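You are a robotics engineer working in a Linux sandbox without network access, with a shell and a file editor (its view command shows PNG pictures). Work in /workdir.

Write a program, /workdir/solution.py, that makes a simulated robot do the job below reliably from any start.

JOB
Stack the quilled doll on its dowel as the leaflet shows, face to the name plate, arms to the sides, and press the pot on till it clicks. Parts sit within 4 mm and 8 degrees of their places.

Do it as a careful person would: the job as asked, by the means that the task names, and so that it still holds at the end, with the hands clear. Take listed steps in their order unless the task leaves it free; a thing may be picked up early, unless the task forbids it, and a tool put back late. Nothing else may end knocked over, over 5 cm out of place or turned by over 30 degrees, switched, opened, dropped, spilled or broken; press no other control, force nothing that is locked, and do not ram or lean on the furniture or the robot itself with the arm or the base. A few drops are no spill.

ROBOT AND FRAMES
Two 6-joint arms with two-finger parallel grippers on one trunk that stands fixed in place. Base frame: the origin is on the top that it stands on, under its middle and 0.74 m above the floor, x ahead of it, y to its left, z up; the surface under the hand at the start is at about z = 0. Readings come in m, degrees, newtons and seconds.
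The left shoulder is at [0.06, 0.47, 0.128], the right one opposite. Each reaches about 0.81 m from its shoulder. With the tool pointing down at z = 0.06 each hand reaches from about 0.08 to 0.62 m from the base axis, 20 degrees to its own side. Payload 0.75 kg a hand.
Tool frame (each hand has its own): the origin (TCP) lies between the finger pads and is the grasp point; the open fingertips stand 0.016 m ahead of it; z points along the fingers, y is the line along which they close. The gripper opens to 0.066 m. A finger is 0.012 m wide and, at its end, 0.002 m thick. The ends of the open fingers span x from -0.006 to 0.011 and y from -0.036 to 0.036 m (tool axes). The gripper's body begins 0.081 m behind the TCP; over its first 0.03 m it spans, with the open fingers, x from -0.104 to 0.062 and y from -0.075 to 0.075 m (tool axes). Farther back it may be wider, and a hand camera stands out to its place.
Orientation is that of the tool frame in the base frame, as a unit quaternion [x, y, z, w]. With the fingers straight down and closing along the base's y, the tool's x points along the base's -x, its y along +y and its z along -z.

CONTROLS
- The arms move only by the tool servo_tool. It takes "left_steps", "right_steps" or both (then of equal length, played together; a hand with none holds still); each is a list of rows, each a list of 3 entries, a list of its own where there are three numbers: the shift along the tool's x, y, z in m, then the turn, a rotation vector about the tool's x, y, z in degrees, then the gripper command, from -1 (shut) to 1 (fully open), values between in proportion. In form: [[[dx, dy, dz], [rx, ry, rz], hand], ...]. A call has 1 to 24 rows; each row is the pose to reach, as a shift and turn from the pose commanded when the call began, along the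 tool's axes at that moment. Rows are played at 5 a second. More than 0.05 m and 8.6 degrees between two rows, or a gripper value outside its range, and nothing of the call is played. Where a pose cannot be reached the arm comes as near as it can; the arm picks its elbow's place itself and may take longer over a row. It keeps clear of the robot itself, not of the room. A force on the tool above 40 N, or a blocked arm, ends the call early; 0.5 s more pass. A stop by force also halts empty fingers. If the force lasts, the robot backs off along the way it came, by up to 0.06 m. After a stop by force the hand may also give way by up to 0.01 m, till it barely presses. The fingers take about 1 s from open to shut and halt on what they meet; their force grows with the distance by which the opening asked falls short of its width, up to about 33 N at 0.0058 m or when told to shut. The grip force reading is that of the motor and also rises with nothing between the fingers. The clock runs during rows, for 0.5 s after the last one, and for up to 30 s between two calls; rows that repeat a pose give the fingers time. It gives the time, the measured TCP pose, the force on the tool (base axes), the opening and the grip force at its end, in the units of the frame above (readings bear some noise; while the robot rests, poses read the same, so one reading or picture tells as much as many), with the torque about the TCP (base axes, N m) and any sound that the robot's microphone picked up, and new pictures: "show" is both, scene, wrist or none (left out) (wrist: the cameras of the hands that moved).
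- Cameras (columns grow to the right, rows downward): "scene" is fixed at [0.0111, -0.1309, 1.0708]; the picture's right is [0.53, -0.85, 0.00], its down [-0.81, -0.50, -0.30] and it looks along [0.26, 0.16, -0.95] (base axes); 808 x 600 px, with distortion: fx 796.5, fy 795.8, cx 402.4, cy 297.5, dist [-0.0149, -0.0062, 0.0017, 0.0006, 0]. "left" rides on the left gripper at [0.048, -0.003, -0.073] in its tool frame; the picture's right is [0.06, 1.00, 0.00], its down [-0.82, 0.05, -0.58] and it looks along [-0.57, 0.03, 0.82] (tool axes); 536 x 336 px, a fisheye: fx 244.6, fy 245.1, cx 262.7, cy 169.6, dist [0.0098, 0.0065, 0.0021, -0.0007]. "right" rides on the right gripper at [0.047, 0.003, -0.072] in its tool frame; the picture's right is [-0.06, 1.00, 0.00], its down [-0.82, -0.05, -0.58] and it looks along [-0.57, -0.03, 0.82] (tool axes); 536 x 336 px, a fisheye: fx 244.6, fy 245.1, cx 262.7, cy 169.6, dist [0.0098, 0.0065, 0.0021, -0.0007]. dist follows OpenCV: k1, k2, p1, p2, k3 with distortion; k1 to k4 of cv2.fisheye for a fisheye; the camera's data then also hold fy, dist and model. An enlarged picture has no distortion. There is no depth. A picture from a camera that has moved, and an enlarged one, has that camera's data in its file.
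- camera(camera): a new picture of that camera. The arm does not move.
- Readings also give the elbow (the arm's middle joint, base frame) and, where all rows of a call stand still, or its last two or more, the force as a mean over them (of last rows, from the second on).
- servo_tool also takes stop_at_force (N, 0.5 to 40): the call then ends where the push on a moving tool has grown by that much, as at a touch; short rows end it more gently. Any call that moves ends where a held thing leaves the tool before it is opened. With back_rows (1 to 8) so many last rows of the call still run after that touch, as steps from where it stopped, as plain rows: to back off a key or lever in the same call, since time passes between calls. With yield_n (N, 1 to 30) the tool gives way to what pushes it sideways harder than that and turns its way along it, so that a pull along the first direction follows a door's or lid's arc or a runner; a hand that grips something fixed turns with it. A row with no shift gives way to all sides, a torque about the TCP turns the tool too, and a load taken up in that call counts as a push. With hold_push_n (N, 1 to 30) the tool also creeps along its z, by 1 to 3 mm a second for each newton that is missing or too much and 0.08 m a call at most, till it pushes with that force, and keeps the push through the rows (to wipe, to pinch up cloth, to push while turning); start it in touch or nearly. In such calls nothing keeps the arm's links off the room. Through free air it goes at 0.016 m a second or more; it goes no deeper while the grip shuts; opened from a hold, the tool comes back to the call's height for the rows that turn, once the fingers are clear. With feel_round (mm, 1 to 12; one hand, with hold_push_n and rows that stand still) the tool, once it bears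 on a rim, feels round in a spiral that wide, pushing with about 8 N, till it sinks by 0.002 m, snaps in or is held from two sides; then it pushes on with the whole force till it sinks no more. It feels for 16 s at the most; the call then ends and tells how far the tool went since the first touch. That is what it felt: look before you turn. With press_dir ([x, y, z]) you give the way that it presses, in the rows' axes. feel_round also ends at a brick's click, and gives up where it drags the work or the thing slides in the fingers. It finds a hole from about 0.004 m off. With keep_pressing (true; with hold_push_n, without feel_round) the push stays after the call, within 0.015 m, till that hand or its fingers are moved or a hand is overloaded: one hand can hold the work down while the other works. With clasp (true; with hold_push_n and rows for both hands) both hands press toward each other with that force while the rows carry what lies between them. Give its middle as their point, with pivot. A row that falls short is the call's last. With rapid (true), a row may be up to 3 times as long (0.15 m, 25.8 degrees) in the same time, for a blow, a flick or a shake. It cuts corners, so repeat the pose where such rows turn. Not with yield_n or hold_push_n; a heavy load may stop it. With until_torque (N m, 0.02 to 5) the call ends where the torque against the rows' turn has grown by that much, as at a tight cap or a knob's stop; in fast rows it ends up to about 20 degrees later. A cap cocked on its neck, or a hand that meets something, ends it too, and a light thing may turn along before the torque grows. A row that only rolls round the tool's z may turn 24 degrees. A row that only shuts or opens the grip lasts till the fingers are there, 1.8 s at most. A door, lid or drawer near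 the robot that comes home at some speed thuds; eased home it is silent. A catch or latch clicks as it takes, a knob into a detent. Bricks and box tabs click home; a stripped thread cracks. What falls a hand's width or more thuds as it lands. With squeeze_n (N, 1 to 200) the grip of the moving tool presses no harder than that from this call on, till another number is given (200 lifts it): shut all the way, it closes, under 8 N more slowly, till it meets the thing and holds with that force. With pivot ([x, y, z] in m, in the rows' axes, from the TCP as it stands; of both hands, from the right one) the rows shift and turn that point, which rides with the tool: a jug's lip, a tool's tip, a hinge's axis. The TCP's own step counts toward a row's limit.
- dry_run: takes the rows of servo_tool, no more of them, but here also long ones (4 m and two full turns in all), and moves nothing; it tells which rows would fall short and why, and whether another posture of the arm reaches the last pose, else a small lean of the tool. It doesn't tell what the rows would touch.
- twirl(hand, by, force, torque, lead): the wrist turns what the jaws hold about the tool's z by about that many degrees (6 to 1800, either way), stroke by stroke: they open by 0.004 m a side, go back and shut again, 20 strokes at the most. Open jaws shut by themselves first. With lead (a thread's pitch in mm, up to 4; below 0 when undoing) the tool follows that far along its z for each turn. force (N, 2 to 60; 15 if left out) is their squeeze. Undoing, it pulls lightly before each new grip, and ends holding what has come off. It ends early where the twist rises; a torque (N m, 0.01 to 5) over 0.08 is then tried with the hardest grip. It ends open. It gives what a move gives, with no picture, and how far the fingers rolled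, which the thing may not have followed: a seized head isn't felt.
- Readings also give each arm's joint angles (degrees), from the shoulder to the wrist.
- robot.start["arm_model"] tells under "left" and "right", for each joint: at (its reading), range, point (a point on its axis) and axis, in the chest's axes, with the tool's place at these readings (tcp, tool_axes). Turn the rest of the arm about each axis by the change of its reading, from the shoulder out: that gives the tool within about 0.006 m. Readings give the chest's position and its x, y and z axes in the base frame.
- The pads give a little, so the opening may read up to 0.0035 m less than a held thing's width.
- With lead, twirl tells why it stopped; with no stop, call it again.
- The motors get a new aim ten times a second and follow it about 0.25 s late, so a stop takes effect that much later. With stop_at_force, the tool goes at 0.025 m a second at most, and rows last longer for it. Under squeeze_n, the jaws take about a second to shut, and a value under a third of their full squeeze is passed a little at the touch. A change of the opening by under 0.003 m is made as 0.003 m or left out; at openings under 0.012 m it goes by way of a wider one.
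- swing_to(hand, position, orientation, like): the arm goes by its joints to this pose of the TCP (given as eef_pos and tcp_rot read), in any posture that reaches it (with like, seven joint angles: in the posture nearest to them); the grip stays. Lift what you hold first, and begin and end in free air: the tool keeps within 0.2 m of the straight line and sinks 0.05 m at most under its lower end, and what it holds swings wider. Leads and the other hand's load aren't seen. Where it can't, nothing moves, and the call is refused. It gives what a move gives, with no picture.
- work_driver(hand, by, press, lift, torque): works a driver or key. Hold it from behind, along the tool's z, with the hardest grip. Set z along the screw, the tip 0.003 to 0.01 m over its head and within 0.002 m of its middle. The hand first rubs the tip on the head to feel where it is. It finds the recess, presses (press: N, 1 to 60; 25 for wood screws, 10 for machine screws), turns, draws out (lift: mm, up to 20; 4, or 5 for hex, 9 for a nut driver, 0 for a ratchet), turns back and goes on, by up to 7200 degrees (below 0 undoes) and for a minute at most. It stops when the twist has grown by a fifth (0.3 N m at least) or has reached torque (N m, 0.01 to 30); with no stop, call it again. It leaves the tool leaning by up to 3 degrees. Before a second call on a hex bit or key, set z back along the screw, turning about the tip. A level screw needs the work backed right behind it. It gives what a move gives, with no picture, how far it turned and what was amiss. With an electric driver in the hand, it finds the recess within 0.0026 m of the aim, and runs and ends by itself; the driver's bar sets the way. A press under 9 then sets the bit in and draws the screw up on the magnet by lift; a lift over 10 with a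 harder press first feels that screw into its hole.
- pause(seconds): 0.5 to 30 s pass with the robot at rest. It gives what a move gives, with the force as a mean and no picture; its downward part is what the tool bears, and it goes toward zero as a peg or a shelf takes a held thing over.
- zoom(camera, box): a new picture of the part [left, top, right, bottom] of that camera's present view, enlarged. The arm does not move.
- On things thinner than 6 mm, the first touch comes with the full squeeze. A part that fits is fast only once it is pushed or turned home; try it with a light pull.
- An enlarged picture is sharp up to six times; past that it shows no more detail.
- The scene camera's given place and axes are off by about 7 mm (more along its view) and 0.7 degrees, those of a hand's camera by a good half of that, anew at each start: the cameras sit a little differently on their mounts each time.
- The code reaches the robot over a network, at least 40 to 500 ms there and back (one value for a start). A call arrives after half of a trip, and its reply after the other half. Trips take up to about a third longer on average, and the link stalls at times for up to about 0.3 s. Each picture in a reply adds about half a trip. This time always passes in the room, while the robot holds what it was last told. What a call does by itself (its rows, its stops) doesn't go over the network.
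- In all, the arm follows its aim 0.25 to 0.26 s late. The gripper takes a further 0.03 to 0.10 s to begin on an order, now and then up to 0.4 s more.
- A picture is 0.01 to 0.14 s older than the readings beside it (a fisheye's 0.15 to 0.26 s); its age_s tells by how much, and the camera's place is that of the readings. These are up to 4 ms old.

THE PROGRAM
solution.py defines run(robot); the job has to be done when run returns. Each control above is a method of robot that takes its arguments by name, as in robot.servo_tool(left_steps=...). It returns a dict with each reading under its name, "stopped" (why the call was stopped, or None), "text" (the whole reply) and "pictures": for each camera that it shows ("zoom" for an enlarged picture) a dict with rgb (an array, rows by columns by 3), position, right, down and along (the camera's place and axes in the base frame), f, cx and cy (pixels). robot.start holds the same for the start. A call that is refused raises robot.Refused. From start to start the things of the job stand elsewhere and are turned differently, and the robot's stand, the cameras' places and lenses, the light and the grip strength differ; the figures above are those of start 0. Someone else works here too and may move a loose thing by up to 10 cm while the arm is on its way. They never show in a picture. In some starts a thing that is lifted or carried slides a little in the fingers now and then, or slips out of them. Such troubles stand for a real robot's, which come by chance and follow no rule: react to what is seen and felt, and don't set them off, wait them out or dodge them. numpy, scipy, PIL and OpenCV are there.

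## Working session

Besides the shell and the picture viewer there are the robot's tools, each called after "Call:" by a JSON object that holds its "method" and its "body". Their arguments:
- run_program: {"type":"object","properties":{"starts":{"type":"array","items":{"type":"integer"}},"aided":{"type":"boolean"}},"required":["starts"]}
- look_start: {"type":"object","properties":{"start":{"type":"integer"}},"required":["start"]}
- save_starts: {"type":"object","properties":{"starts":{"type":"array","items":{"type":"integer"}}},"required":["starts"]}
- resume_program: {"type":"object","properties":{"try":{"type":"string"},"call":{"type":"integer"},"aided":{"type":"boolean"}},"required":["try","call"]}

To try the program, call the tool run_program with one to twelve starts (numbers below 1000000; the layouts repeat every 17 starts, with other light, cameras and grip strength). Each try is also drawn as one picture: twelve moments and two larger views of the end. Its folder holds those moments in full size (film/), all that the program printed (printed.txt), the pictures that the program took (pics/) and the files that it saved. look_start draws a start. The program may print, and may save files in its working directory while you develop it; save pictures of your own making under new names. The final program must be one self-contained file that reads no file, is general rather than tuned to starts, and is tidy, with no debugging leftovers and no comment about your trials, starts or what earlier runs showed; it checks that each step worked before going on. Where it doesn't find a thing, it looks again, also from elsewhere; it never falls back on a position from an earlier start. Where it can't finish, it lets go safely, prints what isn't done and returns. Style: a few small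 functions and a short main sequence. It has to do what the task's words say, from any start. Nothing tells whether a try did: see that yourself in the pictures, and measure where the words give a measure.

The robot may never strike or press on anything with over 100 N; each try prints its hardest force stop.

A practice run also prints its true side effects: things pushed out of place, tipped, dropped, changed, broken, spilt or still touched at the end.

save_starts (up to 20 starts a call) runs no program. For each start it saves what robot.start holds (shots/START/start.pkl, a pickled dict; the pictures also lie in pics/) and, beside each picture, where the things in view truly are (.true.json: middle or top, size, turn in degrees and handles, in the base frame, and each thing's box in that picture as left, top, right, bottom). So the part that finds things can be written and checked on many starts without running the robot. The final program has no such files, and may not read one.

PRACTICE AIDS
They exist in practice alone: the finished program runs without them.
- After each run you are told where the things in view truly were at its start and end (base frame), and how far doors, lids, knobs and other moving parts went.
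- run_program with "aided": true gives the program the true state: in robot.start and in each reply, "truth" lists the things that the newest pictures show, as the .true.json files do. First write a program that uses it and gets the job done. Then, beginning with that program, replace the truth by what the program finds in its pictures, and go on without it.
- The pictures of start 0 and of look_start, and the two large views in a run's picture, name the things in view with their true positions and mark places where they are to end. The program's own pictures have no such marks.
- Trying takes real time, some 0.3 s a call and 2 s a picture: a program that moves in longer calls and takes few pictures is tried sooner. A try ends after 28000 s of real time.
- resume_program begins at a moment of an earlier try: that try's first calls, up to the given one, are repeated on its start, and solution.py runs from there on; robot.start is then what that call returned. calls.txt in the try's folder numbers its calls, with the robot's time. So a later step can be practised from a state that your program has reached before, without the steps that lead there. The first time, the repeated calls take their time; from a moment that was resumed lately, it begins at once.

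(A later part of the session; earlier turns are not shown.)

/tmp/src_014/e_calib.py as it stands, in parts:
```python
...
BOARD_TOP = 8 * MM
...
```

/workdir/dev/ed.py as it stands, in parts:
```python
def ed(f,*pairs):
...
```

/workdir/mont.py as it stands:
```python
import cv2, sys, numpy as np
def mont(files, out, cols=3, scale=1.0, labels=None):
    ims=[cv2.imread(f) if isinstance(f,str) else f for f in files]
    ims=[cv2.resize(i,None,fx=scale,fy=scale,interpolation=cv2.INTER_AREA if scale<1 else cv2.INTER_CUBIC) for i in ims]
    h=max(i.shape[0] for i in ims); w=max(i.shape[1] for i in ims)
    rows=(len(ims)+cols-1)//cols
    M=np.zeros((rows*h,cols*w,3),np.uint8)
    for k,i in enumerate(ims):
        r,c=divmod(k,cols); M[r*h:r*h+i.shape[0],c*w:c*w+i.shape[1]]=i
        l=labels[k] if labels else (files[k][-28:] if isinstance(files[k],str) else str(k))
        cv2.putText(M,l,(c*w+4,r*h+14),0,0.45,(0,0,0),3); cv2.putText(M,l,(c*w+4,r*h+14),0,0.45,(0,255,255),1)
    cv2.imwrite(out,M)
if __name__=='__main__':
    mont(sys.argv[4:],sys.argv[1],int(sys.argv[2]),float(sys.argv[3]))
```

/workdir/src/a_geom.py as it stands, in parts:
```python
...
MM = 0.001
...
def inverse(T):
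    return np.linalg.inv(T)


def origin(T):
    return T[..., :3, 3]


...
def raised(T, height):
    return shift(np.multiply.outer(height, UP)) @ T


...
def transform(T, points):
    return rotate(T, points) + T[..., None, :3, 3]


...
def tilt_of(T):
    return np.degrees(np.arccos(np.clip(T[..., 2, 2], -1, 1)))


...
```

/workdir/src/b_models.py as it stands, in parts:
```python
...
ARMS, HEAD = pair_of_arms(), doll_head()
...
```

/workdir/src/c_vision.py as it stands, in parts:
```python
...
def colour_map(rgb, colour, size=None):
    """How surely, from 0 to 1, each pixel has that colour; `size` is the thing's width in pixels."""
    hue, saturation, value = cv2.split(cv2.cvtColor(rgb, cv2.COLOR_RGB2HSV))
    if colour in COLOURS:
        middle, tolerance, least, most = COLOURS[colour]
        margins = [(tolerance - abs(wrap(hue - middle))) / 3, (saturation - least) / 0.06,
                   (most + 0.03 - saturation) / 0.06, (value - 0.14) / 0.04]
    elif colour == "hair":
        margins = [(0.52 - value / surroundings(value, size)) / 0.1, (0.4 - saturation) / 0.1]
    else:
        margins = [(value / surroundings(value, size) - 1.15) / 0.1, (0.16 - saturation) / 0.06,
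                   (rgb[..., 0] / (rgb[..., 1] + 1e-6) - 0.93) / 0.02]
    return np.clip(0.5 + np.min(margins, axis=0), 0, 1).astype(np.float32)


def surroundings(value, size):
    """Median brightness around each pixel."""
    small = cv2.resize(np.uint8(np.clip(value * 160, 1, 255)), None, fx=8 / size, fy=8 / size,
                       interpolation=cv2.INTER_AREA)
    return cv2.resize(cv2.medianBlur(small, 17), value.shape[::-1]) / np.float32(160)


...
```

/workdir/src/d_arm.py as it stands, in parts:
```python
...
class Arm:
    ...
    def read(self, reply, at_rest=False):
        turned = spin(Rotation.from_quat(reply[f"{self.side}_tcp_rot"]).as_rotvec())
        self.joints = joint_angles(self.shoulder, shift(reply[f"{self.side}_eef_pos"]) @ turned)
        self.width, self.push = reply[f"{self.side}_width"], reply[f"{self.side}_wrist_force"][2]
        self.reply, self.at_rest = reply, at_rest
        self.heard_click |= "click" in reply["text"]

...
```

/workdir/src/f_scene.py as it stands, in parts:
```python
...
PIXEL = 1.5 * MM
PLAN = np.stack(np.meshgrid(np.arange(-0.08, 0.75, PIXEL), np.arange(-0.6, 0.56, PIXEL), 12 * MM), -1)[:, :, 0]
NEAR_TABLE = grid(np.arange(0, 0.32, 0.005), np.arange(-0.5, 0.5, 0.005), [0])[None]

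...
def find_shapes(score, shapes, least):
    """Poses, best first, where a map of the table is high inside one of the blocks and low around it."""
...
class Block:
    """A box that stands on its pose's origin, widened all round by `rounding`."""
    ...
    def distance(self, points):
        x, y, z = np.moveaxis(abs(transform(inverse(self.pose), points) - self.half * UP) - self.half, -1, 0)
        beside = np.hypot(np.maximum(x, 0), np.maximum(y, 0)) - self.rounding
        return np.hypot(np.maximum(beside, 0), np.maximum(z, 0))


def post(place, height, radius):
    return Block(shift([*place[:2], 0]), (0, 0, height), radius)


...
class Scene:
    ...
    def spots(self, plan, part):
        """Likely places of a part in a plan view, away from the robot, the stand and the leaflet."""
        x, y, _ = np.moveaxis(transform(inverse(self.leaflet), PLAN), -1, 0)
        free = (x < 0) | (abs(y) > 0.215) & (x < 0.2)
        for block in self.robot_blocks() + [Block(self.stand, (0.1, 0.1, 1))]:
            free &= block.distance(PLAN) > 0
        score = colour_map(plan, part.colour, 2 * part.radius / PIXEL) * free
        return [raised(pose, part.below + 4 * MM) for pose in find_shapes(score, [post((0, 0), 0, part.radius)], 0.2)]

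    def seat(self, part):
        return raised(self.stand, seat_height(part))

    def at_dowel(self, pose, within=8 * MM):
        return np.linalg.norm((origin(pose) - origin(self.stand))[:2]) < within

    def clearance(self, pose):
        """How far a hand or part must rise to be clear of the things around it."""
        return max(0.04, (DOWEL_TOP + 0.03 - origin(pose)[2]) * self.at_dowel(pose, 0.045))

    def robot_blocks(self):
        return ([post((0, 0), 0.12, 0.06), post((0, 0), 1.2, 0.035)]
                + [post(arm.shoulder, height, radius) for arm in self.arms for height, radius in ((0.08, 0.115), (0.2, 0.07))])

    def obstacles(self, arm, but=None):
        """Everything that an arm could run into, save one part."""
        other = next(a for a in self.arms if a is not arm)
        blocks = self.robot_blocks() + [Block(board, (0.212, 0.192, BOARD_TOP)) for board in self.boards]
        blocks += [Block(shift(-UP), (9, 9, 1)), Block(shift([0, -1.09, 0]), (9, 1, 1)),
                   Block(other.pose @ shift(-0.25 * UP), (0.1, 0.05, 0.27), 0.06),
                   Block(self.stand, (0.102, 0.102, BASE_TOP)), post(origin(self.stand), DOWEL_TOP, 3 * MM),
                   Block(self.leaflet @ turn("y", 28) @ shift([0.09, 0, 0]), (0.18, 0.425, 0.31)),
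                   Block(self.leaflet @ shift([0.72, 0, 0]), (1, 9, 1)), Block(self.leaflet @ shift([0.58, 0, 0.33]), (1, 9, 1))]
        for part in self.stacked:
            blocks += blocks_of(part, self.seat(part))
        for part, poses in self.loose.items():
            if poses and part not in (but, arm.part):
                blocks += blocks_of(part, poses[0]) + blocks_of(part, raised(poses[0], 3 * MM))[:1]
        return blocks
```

```bash
cd /workdir && cat src/e_calib.py dev/logtools.py dev/off.py dev/ed.py dev/t5.py dev/t6.py dev/t8.py lg.sh
```

```text
# ---------------------------------------------------------------- calibration

BOARD_TOP = 8 * MM
TIP_CORNERS = np.array([(6.2 * MM, -OPEN / 2, 16 * MM), (6.2 * MM, OPEN / 2, 16 * MM)])


def fingertip_rays(arm, views):
    """Lines of sight to the corners of the open fingertips, which stay dark in every view."""
    light = np.percentile([view.picture["rgb"][..., 1] for view in views], 80, axis=0)
    dark = cv2.resize(light, None, fx=4, fy=4) < 0.62 * np.percentile(light, 65)
    dark = cv2.morphologyEx(np.uint8(dark), cv2.MORPH_OPEN, np.ones((3, 3)))
    borders = cv2.findContours(dark, cv2.RETR_EXTERNAL, cv2.CHAIN_APPROX_NONE)[0]
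    rays = views[0].own_rays((np.vstack([b for b in borders if cv2.contourArea(b) > dark.size / 80])[:, 0] - 1.5) / 4)
    x, y, z = rotate(arm.stated_mount, rays).T
    return rays[[np.argmax((x - 0.5 * abs(y)) / z - 9 * (y * side < 0)) for side in (-1, 1)]]


def cork_mask(view):
    cork = np.uint8(colour_map(cv2.blur(view.rgb, (5, 5)), "cork") > 0.3)
    return cv2.erode(cv2.morphologyEx(cork, cv2.MORPH_OPEN, np.ones((21, 21))), np.ones((7, 7)))


def cork_specks(view):
    """Pixels and descriptions of the specks in the cork."""
    finder = cv2.SIFT_create(1200, contrastThreshold=0.004)
    specks, looks = finder.detectAndCompute(view.picture["rgb"][..., 0].copy(), cork_mask(view))
    return np.reshape([speck.pt for speck in specks], (-1, 2)) - 0.25, looks


def cork_matches(views):
    """Specks that show in two views: the numbers of the views, and the rays in their cameras."""
    uv, looks = zip(*map(cork_specks, views))
    numbers, rays = [], []
    for a, b in combinations([i for i in range(len(views)) if len(uv[i]) > 20], 2):
        near = cdist(views[a].on_level(uv[a], BOARD_TOP), views[b].on_level(uv[b], BOARD_TOP)) < 0.08
        rivals = cv2.BFMatcher().knnMatch(looks[a], looks[b], 2, mask=np.uint8(near))
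        pairs = np.array([(uv[a][m[0].queryIdx], uv[b][m[0].trainIdx])
                          for m in rivals if len(m) == 2 and m[0].distance < 0.8 * m[1].distance])
        if len(pairs) >= 12:
            pairs = pairs[cv2.findHomography(pairs[:, 0], pairs[:, 1], cv2.RANSAC, 1.2)[1].ravel() > 0]
        if len(pairs) >= 12:
            pairs = pairs[::len(pairs) // 30 + 1]
            numbers += [(a, b)] * len(pairs)
            rays.append(np.stack([views[a].own_rays(pairs[:, 0]), views[b].own_rays(pairs[:, 1])], 1))
    if len(rays) < len(views) / 2:
        raise Setback("too little of the cork boards is in view to calibrate the arms")
    return np.array(numbers), np.vstack(rays)


def calibrate(table_views, finger_views):
    """Set the joint offsets and camera mounts for which all views agree; both are given by arm."""
    arms = list(table_views)
    numbers, rays = cork_matches([view for arm in arms for view in table_views[arm]])
    tips = {arm: fingertip_rays(arm, finger_views[arm]) for arm in arms}
    stated = {arm: np.array([camera_pose(view.picture) for view in table_views[arm]]) for arm in arms}

    def misfit(errors):
        for arm, error in zip(arms, errors.reshape(2, -1)):
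            arm.offsets = error[:6] * [1.5, 1.5, 1.5, 3, 3, 3]
            arm.mount = arm.stated_mount @ shift(error[6:9] * [3, 3, 7] * MM) @ spin(0.005 * error[9:12])
            arm.tool = shift(1.5 * MM * error[12:])
        cameras = np.vstack([arm.true_camera(stated[arm]) for arm in arms])[numbers]
        eye, ray = origin(cameras), rotate(cameras, rays[..., None, :])[..., 0, :]
        specks = eye + ray * (BOARD_TOP - eye[..., 2:]) / ray[..., 2:]
        corners = np.ravel([unit(transform(inverse(arm.mount), TIP_CORNERS)) - tips[arm] for arm in arms])
        return np.r_[np.diff(specks[..., :2], axis=1).ravel() / MM, np.tile(np.r_[corners * 400, errors / 2], 20)]

    rough = least_squares(misfit, np.zeros(30), loss="soft_l1", max_nfev=30).x
    if np.median(abs(misfit(least_squares(misfit, rough, loss="cauchy", max_nfev=15).x))) > 1:
        raise Setback("the pictures of the cork boards do not agree")




import pickle, time, os
np.set_printoptions(precision=4, suppress=True, linewidth=170)
def log(*a):
    with open('log.txt', 'a') as f: print(*a, file=f)
def things(r):
    t = r.get('truth', []); t = t if isinstance(t, list) else t['things']
    return {(x['name'] + (str(int(round(x['size'][0] * 1000))) if x['name'] == 'skirt coil' else '')): x for x in t}
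TRUE = dict(zip(LEAFLET_ORDER, ['skirt coil56', 'skirt coil51', 'skirt coil46', 'skirt coil41', 'skirt coil36', 'skirt coil31', 'belt coil', 'bodice coil', 'pair of arms', 'necklace coil', 'doll head', 'head pad coil', 'water pot']))
import sys,glob; sys.path[:0]=['/workdir']
exec(compile(''.join(open(f).read() for f in sorted(glob.glob('/workdir/src/*.py'))+['/workdir/dev/logtools.py']),'all','exec'))
from mont import mont
class Fake: pass
def load_survey(run):
    d=f'/workdir/runs/{run}/'
    if not os.path.exists(d+'survey.pkl'):
        L=pickle.load(open(d+'log.pkl','rb')); out={'start':L[0][1]}; TH={}
        for t,r in L:
            if isinstance(r,dict): TH.update(things(r))
        out['start']['truth']=list(TH.values())
        for s in('left','right'): out[s]=[r['pictures']['zoom'] for t,r in L if t=='survey'+s]
        pickle.dump(out,open(d+'survey.pkl','wb'))
    out=pickle.load(open(d+'survey.pkl','rb')); r=Fake(); r.start=out['start']
    return {Arm(r,s):out[s] for s in('left','right')},things(r.start)
def bgr(rgb): return np.clip(np.nan_to_num(rgb)[:,:,::-1]*255,0,255).astype(np.uint8).copy()
def calibrated(run,verbose=False):
    shots,TH=load_survey(run); out=pickle.load(open(f'/workdir/runs/{run}/survey.pkl','rb')); f=f'/workdir/runs/{run}/cal.pkl'
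    for a in shots: a.gain=TABLE_RGB/table_colour(np.array([a.view_of(p).colours_at(NEAR_TABLE) for p in shots[a]]))*a.gain
    if verbose or not os.path.exists(f):
        calibrate({a:[a.view_of(p) for p in shots[a]+out.get(a.side+'cork',[])] for a in shots},{a:[a.view_of(p) for p in out.get(a.side+'tips',shots[a])] for a in shots})
        pickle.dump([(a.offsets,a.mount) for a in shots],open(f,'wb'))
    for a,c in zip(shots,pickle.load(open(f,'rb'))): a.offsets,a.mount=c
    return list(shots),[a.view_of(p) for a in shots for p in shots[a]],TH

def records(path):
    with open(path,'rb') as f:
        while True:
            try: yield pickle.load(f)
            except EOFError: return
def fits(pattern,kind='part',want=lambda call,a:True):
    for d in sorted(glob.glob('/workdir/runs/'+pattern)):
        if not os.path.exists(d+'/fits.pkl'): continue
        for call,k,p,pose,gain,clear,a in records(d+'/fits.pkl'):
            if k!=kind or not want(call,a): continue
            p['rgb']=cv2.imdecode(p['rgb'],1)[:,:,::-1]; v=View(p,pose,gain); v.clear=np.float32(cv2.imdecode(clear,0))
            yield d.split('/')[-1].replace('start','')+':%d'%call,v,a
def fmt(T): return '(%.1f %.1f %.1f) t%.1f y%.1f' % (*(origin(T) * 1000), tilt_of(T), yaw_of(T))
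def drawn(view,shape,T,size=536,crop=True,label='',gamma=1):
    uv=view.project(transform(T,shape.outline(origin(inverse(T)@view.pose))[0]))
    c=(uv.max(0)+uv.min(0))/2 if crop else np.array([268,268]); h=np.ptp(uv,axis=0).max()*.62 if crop else 268; k=size/2/h
    im=cv2.warpAffine(bgr((view.rgb*(0.6+0.4*view.clear[...,None]))**gamma),np.array([[k,0,size/2-k*c[0]],[0,k,size/2-k*c[1]]]),(size,size),flags=cv2.INTER_CUBIC)
    for u in (uv-c)*k+size/2: cv2.circle(im,tuple(np.int32(np.clip(u,-999,9999)*16)),14,(0,255,0),-1,cv2.LINE_AA,4)
    cv2.putText(im,label,(2,size-6),0,.45,(0,0,0),3); cv2.putText(im,label,(2,size-6),0,.45,(0,255,255),1)
    return im
def ed(f,*pairs):
    p='/workdir/'+(f if '/' in f else 'src/'+f+'.py'); s=open(p).read()
    for a,b in zip(pairs[::2],pairs[1::2]):
        if isinstance(a,tuple):
            i=s.index(a[0]); j=s.index(a[1],i+1) if a[1] else len(s); s=s[:i]+b+s[j:]
        else:
            assert s.count(a)==1,(f,s.count(a),a); s=s.replace(a,b)
    open(p,'w').write(s)
exec(open('/workdir/dev/off.py').read())
ims=[]
for run in sys.argv[1:]:
    arms,views,TH=calibrated(run); sc=Scene(arms); t=time.time(); sc.map(views); print(run,'%.1fs'%(time.time()-t),[(origin(a.tool)*1000).round(1) for a in arms])
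    for a in arms: a.joints=a.joints_for(a.home)
    print('  leaflet',origin(sc.leaflet@shift([.0965,0,0]))[:2]-TH['doll leaflet']['centre'][:2],wrap(yaw_of(sc.leaflet)-90-TH['doll leaflet']['yaw']).round(),'stand',origin(sc.stand)[:2]-TH['doll stand']['centre'][:2],wrap(yaw_of(sc.stand)+90-TH['doll stand']['yaw']).round(),len(sc.boards))
    print('  ',{p.colour:[int(1000*np.linalg.norm(origin(T)[:2]-TH[TRUE[p]]['centre'][:2])) for T in sc.loose[p]] for p in LEAFLET_ORDER})
    sc.loose[ARMS]=[shift(np.array(TH[TRUE[ARMS]]['centre'])-[0,0,0.013])@turn('z',TH[TRUE[ARMS]]['yaw']-90)]; sc.loose[BODICE]=[shift(np.array(TH[TRUE[BODICE]]['centre'])+[0,0,0.005])]
    out=[];t=time.time()
    for p in LEAFLET_ORDER:
        T=sc.loose[p][0] if p.colour=='blue' else shift(TH[TRUE[p]]['centre'])@turn('z',TH[TRUE[p]]['yaw']-90)
        try:
            a,g=plan_grip(sc,p,T); c,r=threading_cost(sc,a,p,sc.seat(p)@turn('z',np.arange(0,360,p.period or 10))@g); out.append('%s %s %.1f/%.1f t%d s%d'%(p.colour,a.side[0],pick_cost(sc,a,p,(T@g)[None])[0],c.min(),np.degrees(np.arctan2(g[2,0],-g[2,2])).round(),r[c.argmin()]*1000))
            if p is HEAD: a.part,a.hold=p,inverse(g); t1=time.time(); h=resting_place(sc,a); out.append('REST %s %.1fs'%(origin(h),time.time()-t1)); a.part=None
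        except Setback as e: out.append(str(e))
        sc.stacked.append(p); del sc.loose[p]
    print('  ',' | '.join(out),'%.1fs'%(time.time()-t))
exec(open('/workdir/dev/off.py').read())
ims=[]
for run in sys.argv[1:]:
    arms,views,TH=calibrated(run); sc=Scene(arms); sc.map(views); plan=sc.plan_without_leaflet(views)
    print(run,[ (a.gain*255).round(2) for a in arms])
    out=[]
    for p in LEAFLET_ORDER:
        c=np.array(TH[TRUE[p]]['centre']); 
        off=(origin(sc.stand)-TH['doll stand']['centre'])[:2]
        m=np.linalg.norm(PLAN[...,:2]-c[:2]-off,axis=-1)<p.radius*0.7
        hsv=cv2.cvtColor(np.median(plan[m],0)[None,None],cv2.COLOR_RGB2HSV)[0,0]
        out.append('%s %.0f/%.2f/%.2f'%(p.colour,*hsv))
    print('  ',' | '.join(out)); ims.append(bgr(plan))
mont(ims,'/workdir/v/a.png',3,0.7)
exec(open('/workdir/dev/off.py').read())
import re
E=[]
for d in sorted(glob.glob('runs/'+sys.argv[1])):
    run=d.split('/')[1]; txt=open(d+'/log.txt').read()
    held={c:a for c,k,p,pose,g,cl,a in records(d+'/fits.pkl') if k=='part' and a[2] is not None and a[4] in('measure_hold','is_seated')}
    for n,v,a in fits(run,'stand'):
        c=int(n.split(':')[1]); m=re.search(r'\n%d   stand .*\[(.*)\] t\d+ y(-?\d+)'%c,txt); h=held.get(c-1) or held.get(c+1)
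        if not m or not h: continue
        st=np.array([*map(float,m[1].split()[:2]),179]); p=LEAFLET_ORDER[h[0]]
        P=transform(h[2],p.points); mid=(P.max(0)+P.min(0))/2 if p is not HEAD else transform(h[2],np.array([-3.7*MM,0,0]))[0]
        want=st+(mid-h[3]['centre'])*1000
        shape=Stand(seat_height(LEAFLET_ORDER[a[0]])); out=[]
        for fz,ft in((1e6,300),(500,300),(500,3000)):
            T,sh=fit_edges(v,shape,a[1],(8,5,4,3,3),expected=shift(origin(a[1])*[1,1,0])@turn('z',yaw_of(a[1])),firmness=(1,1,fz,ft,ft,1))
            out.append(np.r_[transform(T,DOWEL_TOP*UP)[0]*1000-want,wrap(yaw_of(T)-float(m[2])),sh])
        print(n,h[4][:7],p.colour,*[o.round(1) for o in out])
        if h[4]=='measure_hold': E.append(out)
print(np.sqrt(np.mean(np.square(E),0)).round(2))
#!/bin/sh
# lg.sh run pattern
grep -E "$2" /workdir/runs/$1/log.txt | cut -c1-${3:-165}
```

```bash
cd /workdir && ls runs | tail -30; du -sh runs; df -h . | tail -1; ls runs/016_start13 | head -20
```

```text
002_start1
003_start2
004_start5
005_start13
006_start13
006_start7
007_start0
007_start14
008_start12
008_start6
009_start12
010_start13
011_start12
011_start13
012_start6
013_start12
013_start16
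013_start2
014_start13
015_start1
015_start13
015_start5
015_start9
016_start1
016_start13
016_start5
016_start9
1.3G	runs
/dev/vda        252G  2.7G   79G   4% /
calls.txt
film
film.png
fits.pkl
log.txt
o_0084_plan.jpg
o_0087_examine_pot.jpg
o_0090_examine_head_pad.jpg
o_0095_FAIL_head.jpg
o_0097_FAIL_head.jpg
o_0098_FAIL_head.jpg
o_0103_examine_head.jpg
o_0107_examine_necklace.jpg
o_0110_FAIL_pair_of_arms.jpg
o_0112_FAIL_pair_of_arms.jpg
o_0115_examine_pair_of_arms.jpg
o_0119_examine_bodice.jpg
o_0123_examine_belt.jpg
o_0127_examine_pink_skirt_coil.jpg
o_0130_examine_purple_skirt_coil.jpg
```

```bash
cd /workdir && grep -H "real time" runs/01[456]*/log.txt; for s in 1 5 9 13; do ./lg.sh 016_start$s 'map leaflet' 900 | head -1; done; python mont.py v/a.png 4 0.62 runs/016_start{1,5,9,13}/o_00*_plan.jpg
```

```text
runs/014_start13/log.txt:real time 436 cpu 31
runs/015_start1/log.txt:real time 323 cpu 40
runs/015_start13/log.txt:real time 180 cpu 18
runs/015_start5/log.txt:real time 324 cpu 41
runs/015_start9/log.txt:real time 173 cpu 19
runs/016_start1/log.txt:real time 1742 cpu 120
runs/016_start13/log.txt:real time 2554 cpu 108
runs/016_start5/log.txt:real time 1383 cpu 115
runs/016_start9/log.txt:real time 2356 cpu 174
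84 map leaflet (398.0 39.7 0.0) t0.0 y6.0 stand (191.5 -75.0 0.0) t0.0 y-177.0 {'red': [[146, 260]], 'yellow': [[154, 79]], 'teal': [[316, 70]], 'orange': [[229, 247], [250, -286]], 'purple': [[68, 85]], 'pink': [[143, 166]], 'green': [[154, -156]], 'blue': [[307, -127], [404, -339]], 'gold': [[211, -319], [137, 64], [139, 94]], 'hair': [[244, -450], [-75, 416], [-54, 422]], 'white': [[316, -4], [-80, -537]], 'clay': [[250, -283]]}
84 map leaflet (498.5 133.8 0.0) t0.0 y-2.0 stand (289.0 -24.0 0.0) t0.0 y168.0 {'red': [[425, 202]], 'yellow': [[172, 122]], 'teal': [[419, 295]], 'orange': [[286, 173], [341, -213]], 'purple': [[389, 7]], 'pink': [[319, 305]], 'green': [[295, -147]], 'blue': [[421, -264], [281, -259]], 'gold': [[476, -180], [178, 107], [166, 137]], 'hair': [[97, -600], [383, 76], [38, 352]], 'white': [[344, -123], [-64, -454], [-55, -520]], 'clay': [[343, -211]]}
84 map leaflet (380.0 130.2 0.0) t0.0 y2.0 stand (187.0 4.5 0.0) t0.0 y-177.0 {'red': [[262, 322]], 'yellow': [[137, 112]], 'teal': [[335, 14]], 'orange': [[8, 145], [241, -207]], 'purple': [[181, 337]], 'pink': [[278, 193]], 'green': [[88, -117]], 'blue': [[287, -51], [307, -184]], 'gold': [[238, -135], [121, 119], [157, 109]], 'hair': [[466, -600], [-55, -411], [505, -577]], 'white': [[214, -297], [-64, 455], [-80, 541]], 'clay': [[239, -202]]}
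84 map leaflet (437.0 38.7 0.0) t0.0 y2.0 stand (263.5 -63.0 0.0) t0.0 y-171.0 {'red': [[190, 284]], 'yellow': [[221, 64]], 'teal': [[320, 263]], 'orange': [[77, 104], [295, -261]], 'purple': [[283, 178]], 'pink': [[223, 182]], 'green': [[256, -181]], 'blue': [[284, -421], [392, -255]], 'gold': [[196, -424], [241, 70], [203, -346]], 'hair': [[-63, 526], [352, -321]], 'white': [[337, -198]], 'clay': [[293, -261]]}
```

View /workdir/v/a.png

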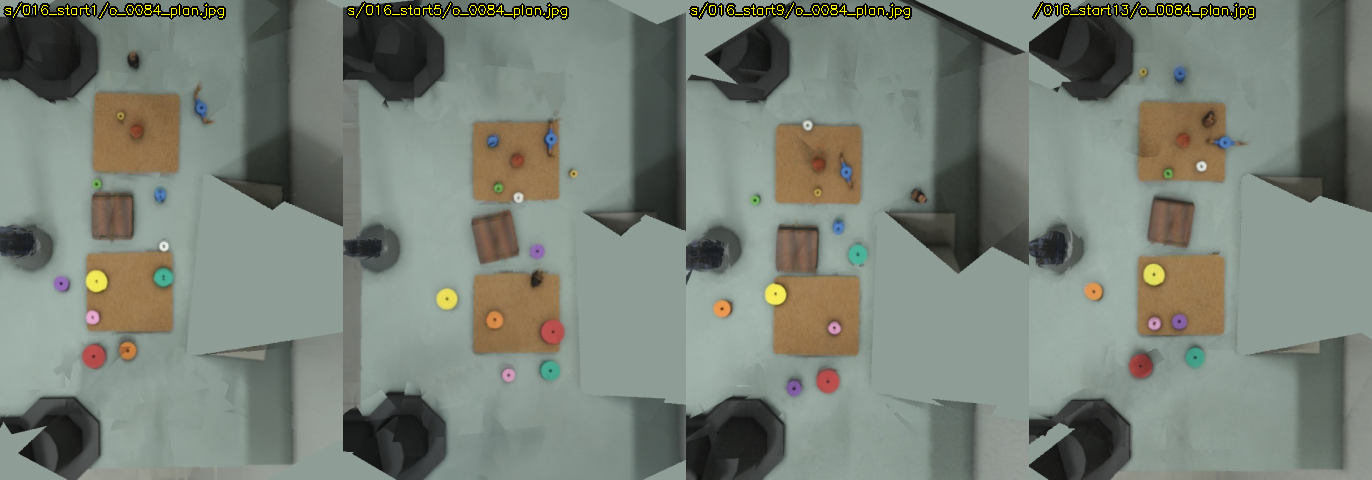

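```bash
cd /workdir && cat > /tmp/p.py <<'EOF'
exec(open('/workdir/dev/ed.py').read())
ed('c_vision','''    else:
        margins = [(value / surroundings''','''    elif colour == "dark":
        margins = [(0.7 - value / surroundings(value, size)) / 0.3]
    else:
        margins = [(value / surroundings''')
ed('f_scene',('        x, y, _ = np.moveaxis(transform(inverse(self.leaflet), PLAN)','    def seat('),
'''        x, y, _ = np.moveaxis(transform(inverse(self.leaflet), PLAN), -1, 0)
        free = ((x < 0) | (abs(y) > 0.215) & (x < 0.2)) & WORK_AREA
        for block in self.robot_blocks() + [Block(self.stand, (0.09, 0.09, 1))]:
            free &= block.distance(PLAN) > 12 * MM
        score = colour_map(plan, "dark" if part is HEAD else part.colour, 2 * part.radius / PIXEL) * free
        return [self.rested(part, pose) for pose in find_shapes(score, [post((0, 0), 0, part.radius)], 0.2)]

    def rested(self, part, pose):
        """A measured pose, put right in height if the part lies on the table or on a board."""
        points = transform(pose, part.points)
        feet = (points if tilt_of(pose) > 4 else origin(pose)[None]) * [1, 1, 0]
        on_board = np.any([block.distance(feet) == 0 for block in self.board_blocks(-4 * MM)], axis=0)
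        gap = (points[:, 2] - BOARD_TOP * on_board).min()
        return raised(pose, -gap) if gap < 3 * MM else pose

''',
'''    def robot_blocks(self):''','''    def board_blocks(self, margin):
        return [Block(board, (0.21 + 2 * margin, 0.19 + 2 * margin, BOARD_TOP)) for board in self.boards]

    def robot_blocks(self):''',
'''[Block(board, (0.212, 0.192, BOARD_TOP)) for board in self.boards]
        blocks +=''','''self.board_blocks(MM)
        blocks +=''',
'''NEAR_TABLE =''','''WORK_AREA = (abs(PLAN[..., 1]) < 0.53) & (PLAN[..., 0] > np.where(abs(PLAN[..., 1]) < 0.33, -0.04, 0.06))
NEAR_TABLE =''')
EOF
python /tmp/p.py; python - <<'EOF'
import json,glob,numpy as np
# extent of parts over all layouts
P=[]
for f in sorted(glob.glob('/workdir/shots/*/pics/*scene*.true.json')):
    t=json.load(open(f)); t=t if isinstance(t,list) else t['things']
    for x in t:
        if 'coil' in x['name'] or x['name'] in('doll head','water pot','pair of arms'): P.append(x['centre'])
P=np.array(P); print(len(P),P.min(0),P.max(0)); print(P[P[:,0]<0.07].round(3).tolist()); print(P[abs(P[:,1])>0.44].round(3).tolist())
EOF
python dev/t5.py 012_start6 013_start{12,16,2} 007_start{0,14} 2>&1 | cut -c1-420
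```

```text
236 [ 0.009 -0.451  0.004] [0.547 0.345 0.026]
[[0.015, 0.14, 0.005], [0.06, 0.168, 0.005], [0.062, 0.278, 0.005], [0.037, 0.197, 0.005], [0.009, 0.144, 0.005]]
[[0.254, -0.451, 0.013]]
012_start6 7.8s [array([0., 0., 0.]), array([0., 0., 0.])]
  leaflet [-0.0047 -0.0033] 0.0 stand [-0.004  -0.0025] 0.0 2
   {'red': [4], 'yellow': [5], 'teal': [5], 'orange': [5, 453], 'purple': [3], 'pink': [4], 'green': [5], 'blue': [247, 8], 'gold': [5, 184, 423], 'hair': [12, 210, 310], 'white': [3], 'clay': [6]}
   red l 0.7/1.5 t42 s0 | yellow l 0.7/1.5 t42 s0 | teal r 0.2/0.8 t-21 s14 | orange l 0.7/1.0 t42 s39 | purple l 0.7/0.8 t42 s24 | pink l 0.7/0.6 t42 s11 | green r 0.7/0.3 t42 s10 | blue r 0.0/0.1 t28 s0 | blue r 0.5/0.4 t0 s0 | gold r 0.5/0.8 t0 s0 | hair r 0.1/0.0 t14 s0 | REST [ 0.22   -0.06    0.0231] 4.7s | white r 0.5/0.7 t42 s0 | clay r 0.0/0.0 t21 s0 21.1s
013_start12 7.8s [array([0., 0., 0.]), array([0., 0., 0.])]
  leaflet [-0.0015 -0.0045] 0.0 stand [ 0. -0.] -3.0 2
   {'red': [7], 'yellow': [3], 'teal': [7], 'orange': [7, 529], 'purple': [1], 'pink': [4], 'green': [1], 'blue': [2, 183], 'gold': [0, 418, 402], 'hair': [2, 121, 129], 'white': [6], 'clay': [3]}
   red l 0.7/1.5 t42 s0 | yellow l 0.0/0.9 t-28 s30 | teal l 0.7/1.3 t42 s42 | orange l 0.7/1.1 t42 s39 | purple r 0.7/0.8 t42 s24 | pink l 0.7/0.6 t42 s11 | green r 0.7/0.3 t42 s10 | blue r 0.0/0.1 t28 s0 | blue r 0.0/0.4 t14 s0 | gold r 0.6/0.9 t35 s0 | hair r 0.1/0.0 t14 s0 | REST [ 0.31   -0.06    0.0231] 2.9s | white r 0.5/0.7 t0 s0 | clay r 0.0/0.0 t21 s0 16.8s
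013_start16 7.9s [array([0., 0., 0.]), array([0., 0., 0.])]
  leaflet [-0.0015  0.0005] 0.0 stand [ 0.0025 -0.    ] -3.0 2
   {'red': [3], 'yellow': [3], 'teal': [3], 'orange': [0, 185], 'purple': [1], 'pink': [3], 'green': [3], 'blue': [160, 5], 'gold': [4, 298, 375], 'hair': [2, 101, 128], 'white': [3], 'clay': [7]}
   red l 1.3/0.2 t49 s0 | yellow r 1.3/0.4 t49 s15 | teal l 0.1/0.8 t-21 s14 | orange r 0.9/0.4 t-28 s13 | purple l 0.7/0.8 t42 s24 | pink l 0.7/0.6 t42 s11 | green r 0.7/0.3 t42 s10 | blue r 0.0/0.1 t28 s0 | no hand can get at the pair of arms | gold r 0.5/0.8 t0 s0 | hair r 0.0/0.0 t21 s0 | REST [ 0.19   -0.09    0.0229] 5.9s | white r 0.5/0.7 t42 s0 | clay r 0.0/0.0 t21 s0 16.2s
013_start2 7.2s [array([0., 0., 0.]), array([0., 0., 0.])]
  leaflet [-0.0011 -0.0041] -1.0 stand [0.0025 0.0015] -1.0 2
   {'red': [6], 'yellow': [2], 'teal': [4], 'orange': [6, 266], 'purple': [4], 'pink': [3], 'green': [5], 'blue': [95, 2], 'gold': [4, 370, 405], 'hair': [6, 189, 503], 'white': [1], 'clay': [4]}
   red l 1.3/0.1 t49 s0 | yellow l 1.3/0.4 t49 s15 | teal l 1.3/0.4 t49 s14 | orange l 0.9/0.4 t-28 s13 | purple l 0.1/0.9 t21 s24 | pink l 0.8/0.6 t42 s11 | green l 0.7/0.3 t42 s10 | blue r 0.1/0.1 t28 s0 | blue r 0.6/0.3 t35 s0 | gold r 0.6/0.8 t0 s0 | hair r 0.9/0.5 t14 s0 | REST [ 0.4    -0.06    0.0229] 7.8s | white r 0.5/0.7 t0 s0 | clay r 0.0/0.0 t21 s0 19.8s
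007_start0 9.1s [array([0., 0., 0.]), array([0., 0., 0.])]
  leaflet [-0.004  0.006] 1.0 stand [0.0015 0.003 ] 3.0 2
   {'red': [2], 'yellow': [1], 'teal': [2], 'orange': [3, 341], 'purple': [2], 'pink': [2], 'green': [1], 'blue': [139, 1], 'gold': [240, 1, 96], 'hair': [1, 20, 305], 'white': [1, 213], 'clay': [3]}
   red l 1.3/0.2 t49 s0 | yellow l 1.3/0.4 t49 s15 | teal l 0.7/1.3 t42 s42 | orange l 0.7/1.1 t42 s39 | purple r 1.6/0.4 t49 s12 | pink l 0.7/0.6 t42 s11 | green r 0.9/0.4 t28 s10 | blue r 0.0/0.1 t28 s0 | blue r 0.6/0.3 t35 s0 | gold r 0.6/0.8 t0 s0 | hair r 0.0/0.0 t21 s0 | REST [ 0.37   -0.06    0.0229] 2.8s | white r 0.5/0.7 t0 s0 | clay r 0.0/0.0 t21 s0 17.8s
007_start14 7.7s [array([0., 0., 0.]), array([0., 0., 0.])]
  leaflet [ 0.0018 -0.0022] 0.0 stand [0.0035 0.0025] 4.0 2
   {'red': [6], 'yellow': [3], 'teal': [3], 'orange': [4, 163], 'purple': [4], 'pink': [2], 'green': [4], 'blue': [299, 4], 'gold': [3, 373, 379], 'hair': [8, 703, 391], 'white': [6], 'clay': [5]}
   red l 1.4/0.6 t49 s15 | yellow l 0.1/0.9 t-28 s30 | teal l 0.7/1.3 t42 s42 | orange l 0.7/1.0 t42 s39 | purple l 0.7/0.8 t42 s24 | pink l 0.7/0.6 t42 s11 | green r 0.7/0.3 t42 s10 | blue r 0.0/0.1 t28 s0 | blue r 0.7/0.4 t14 s0 | gold r 0.5/0.8 t0 s0 | hair r 0.0/0.0 t21 s0 | REST [ 0.31   -0.03    0.0229] 2.2s | white r 0.1/0.8 t35 s0 | clay r 0.0/0.0 t21 s0 14.8s
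```

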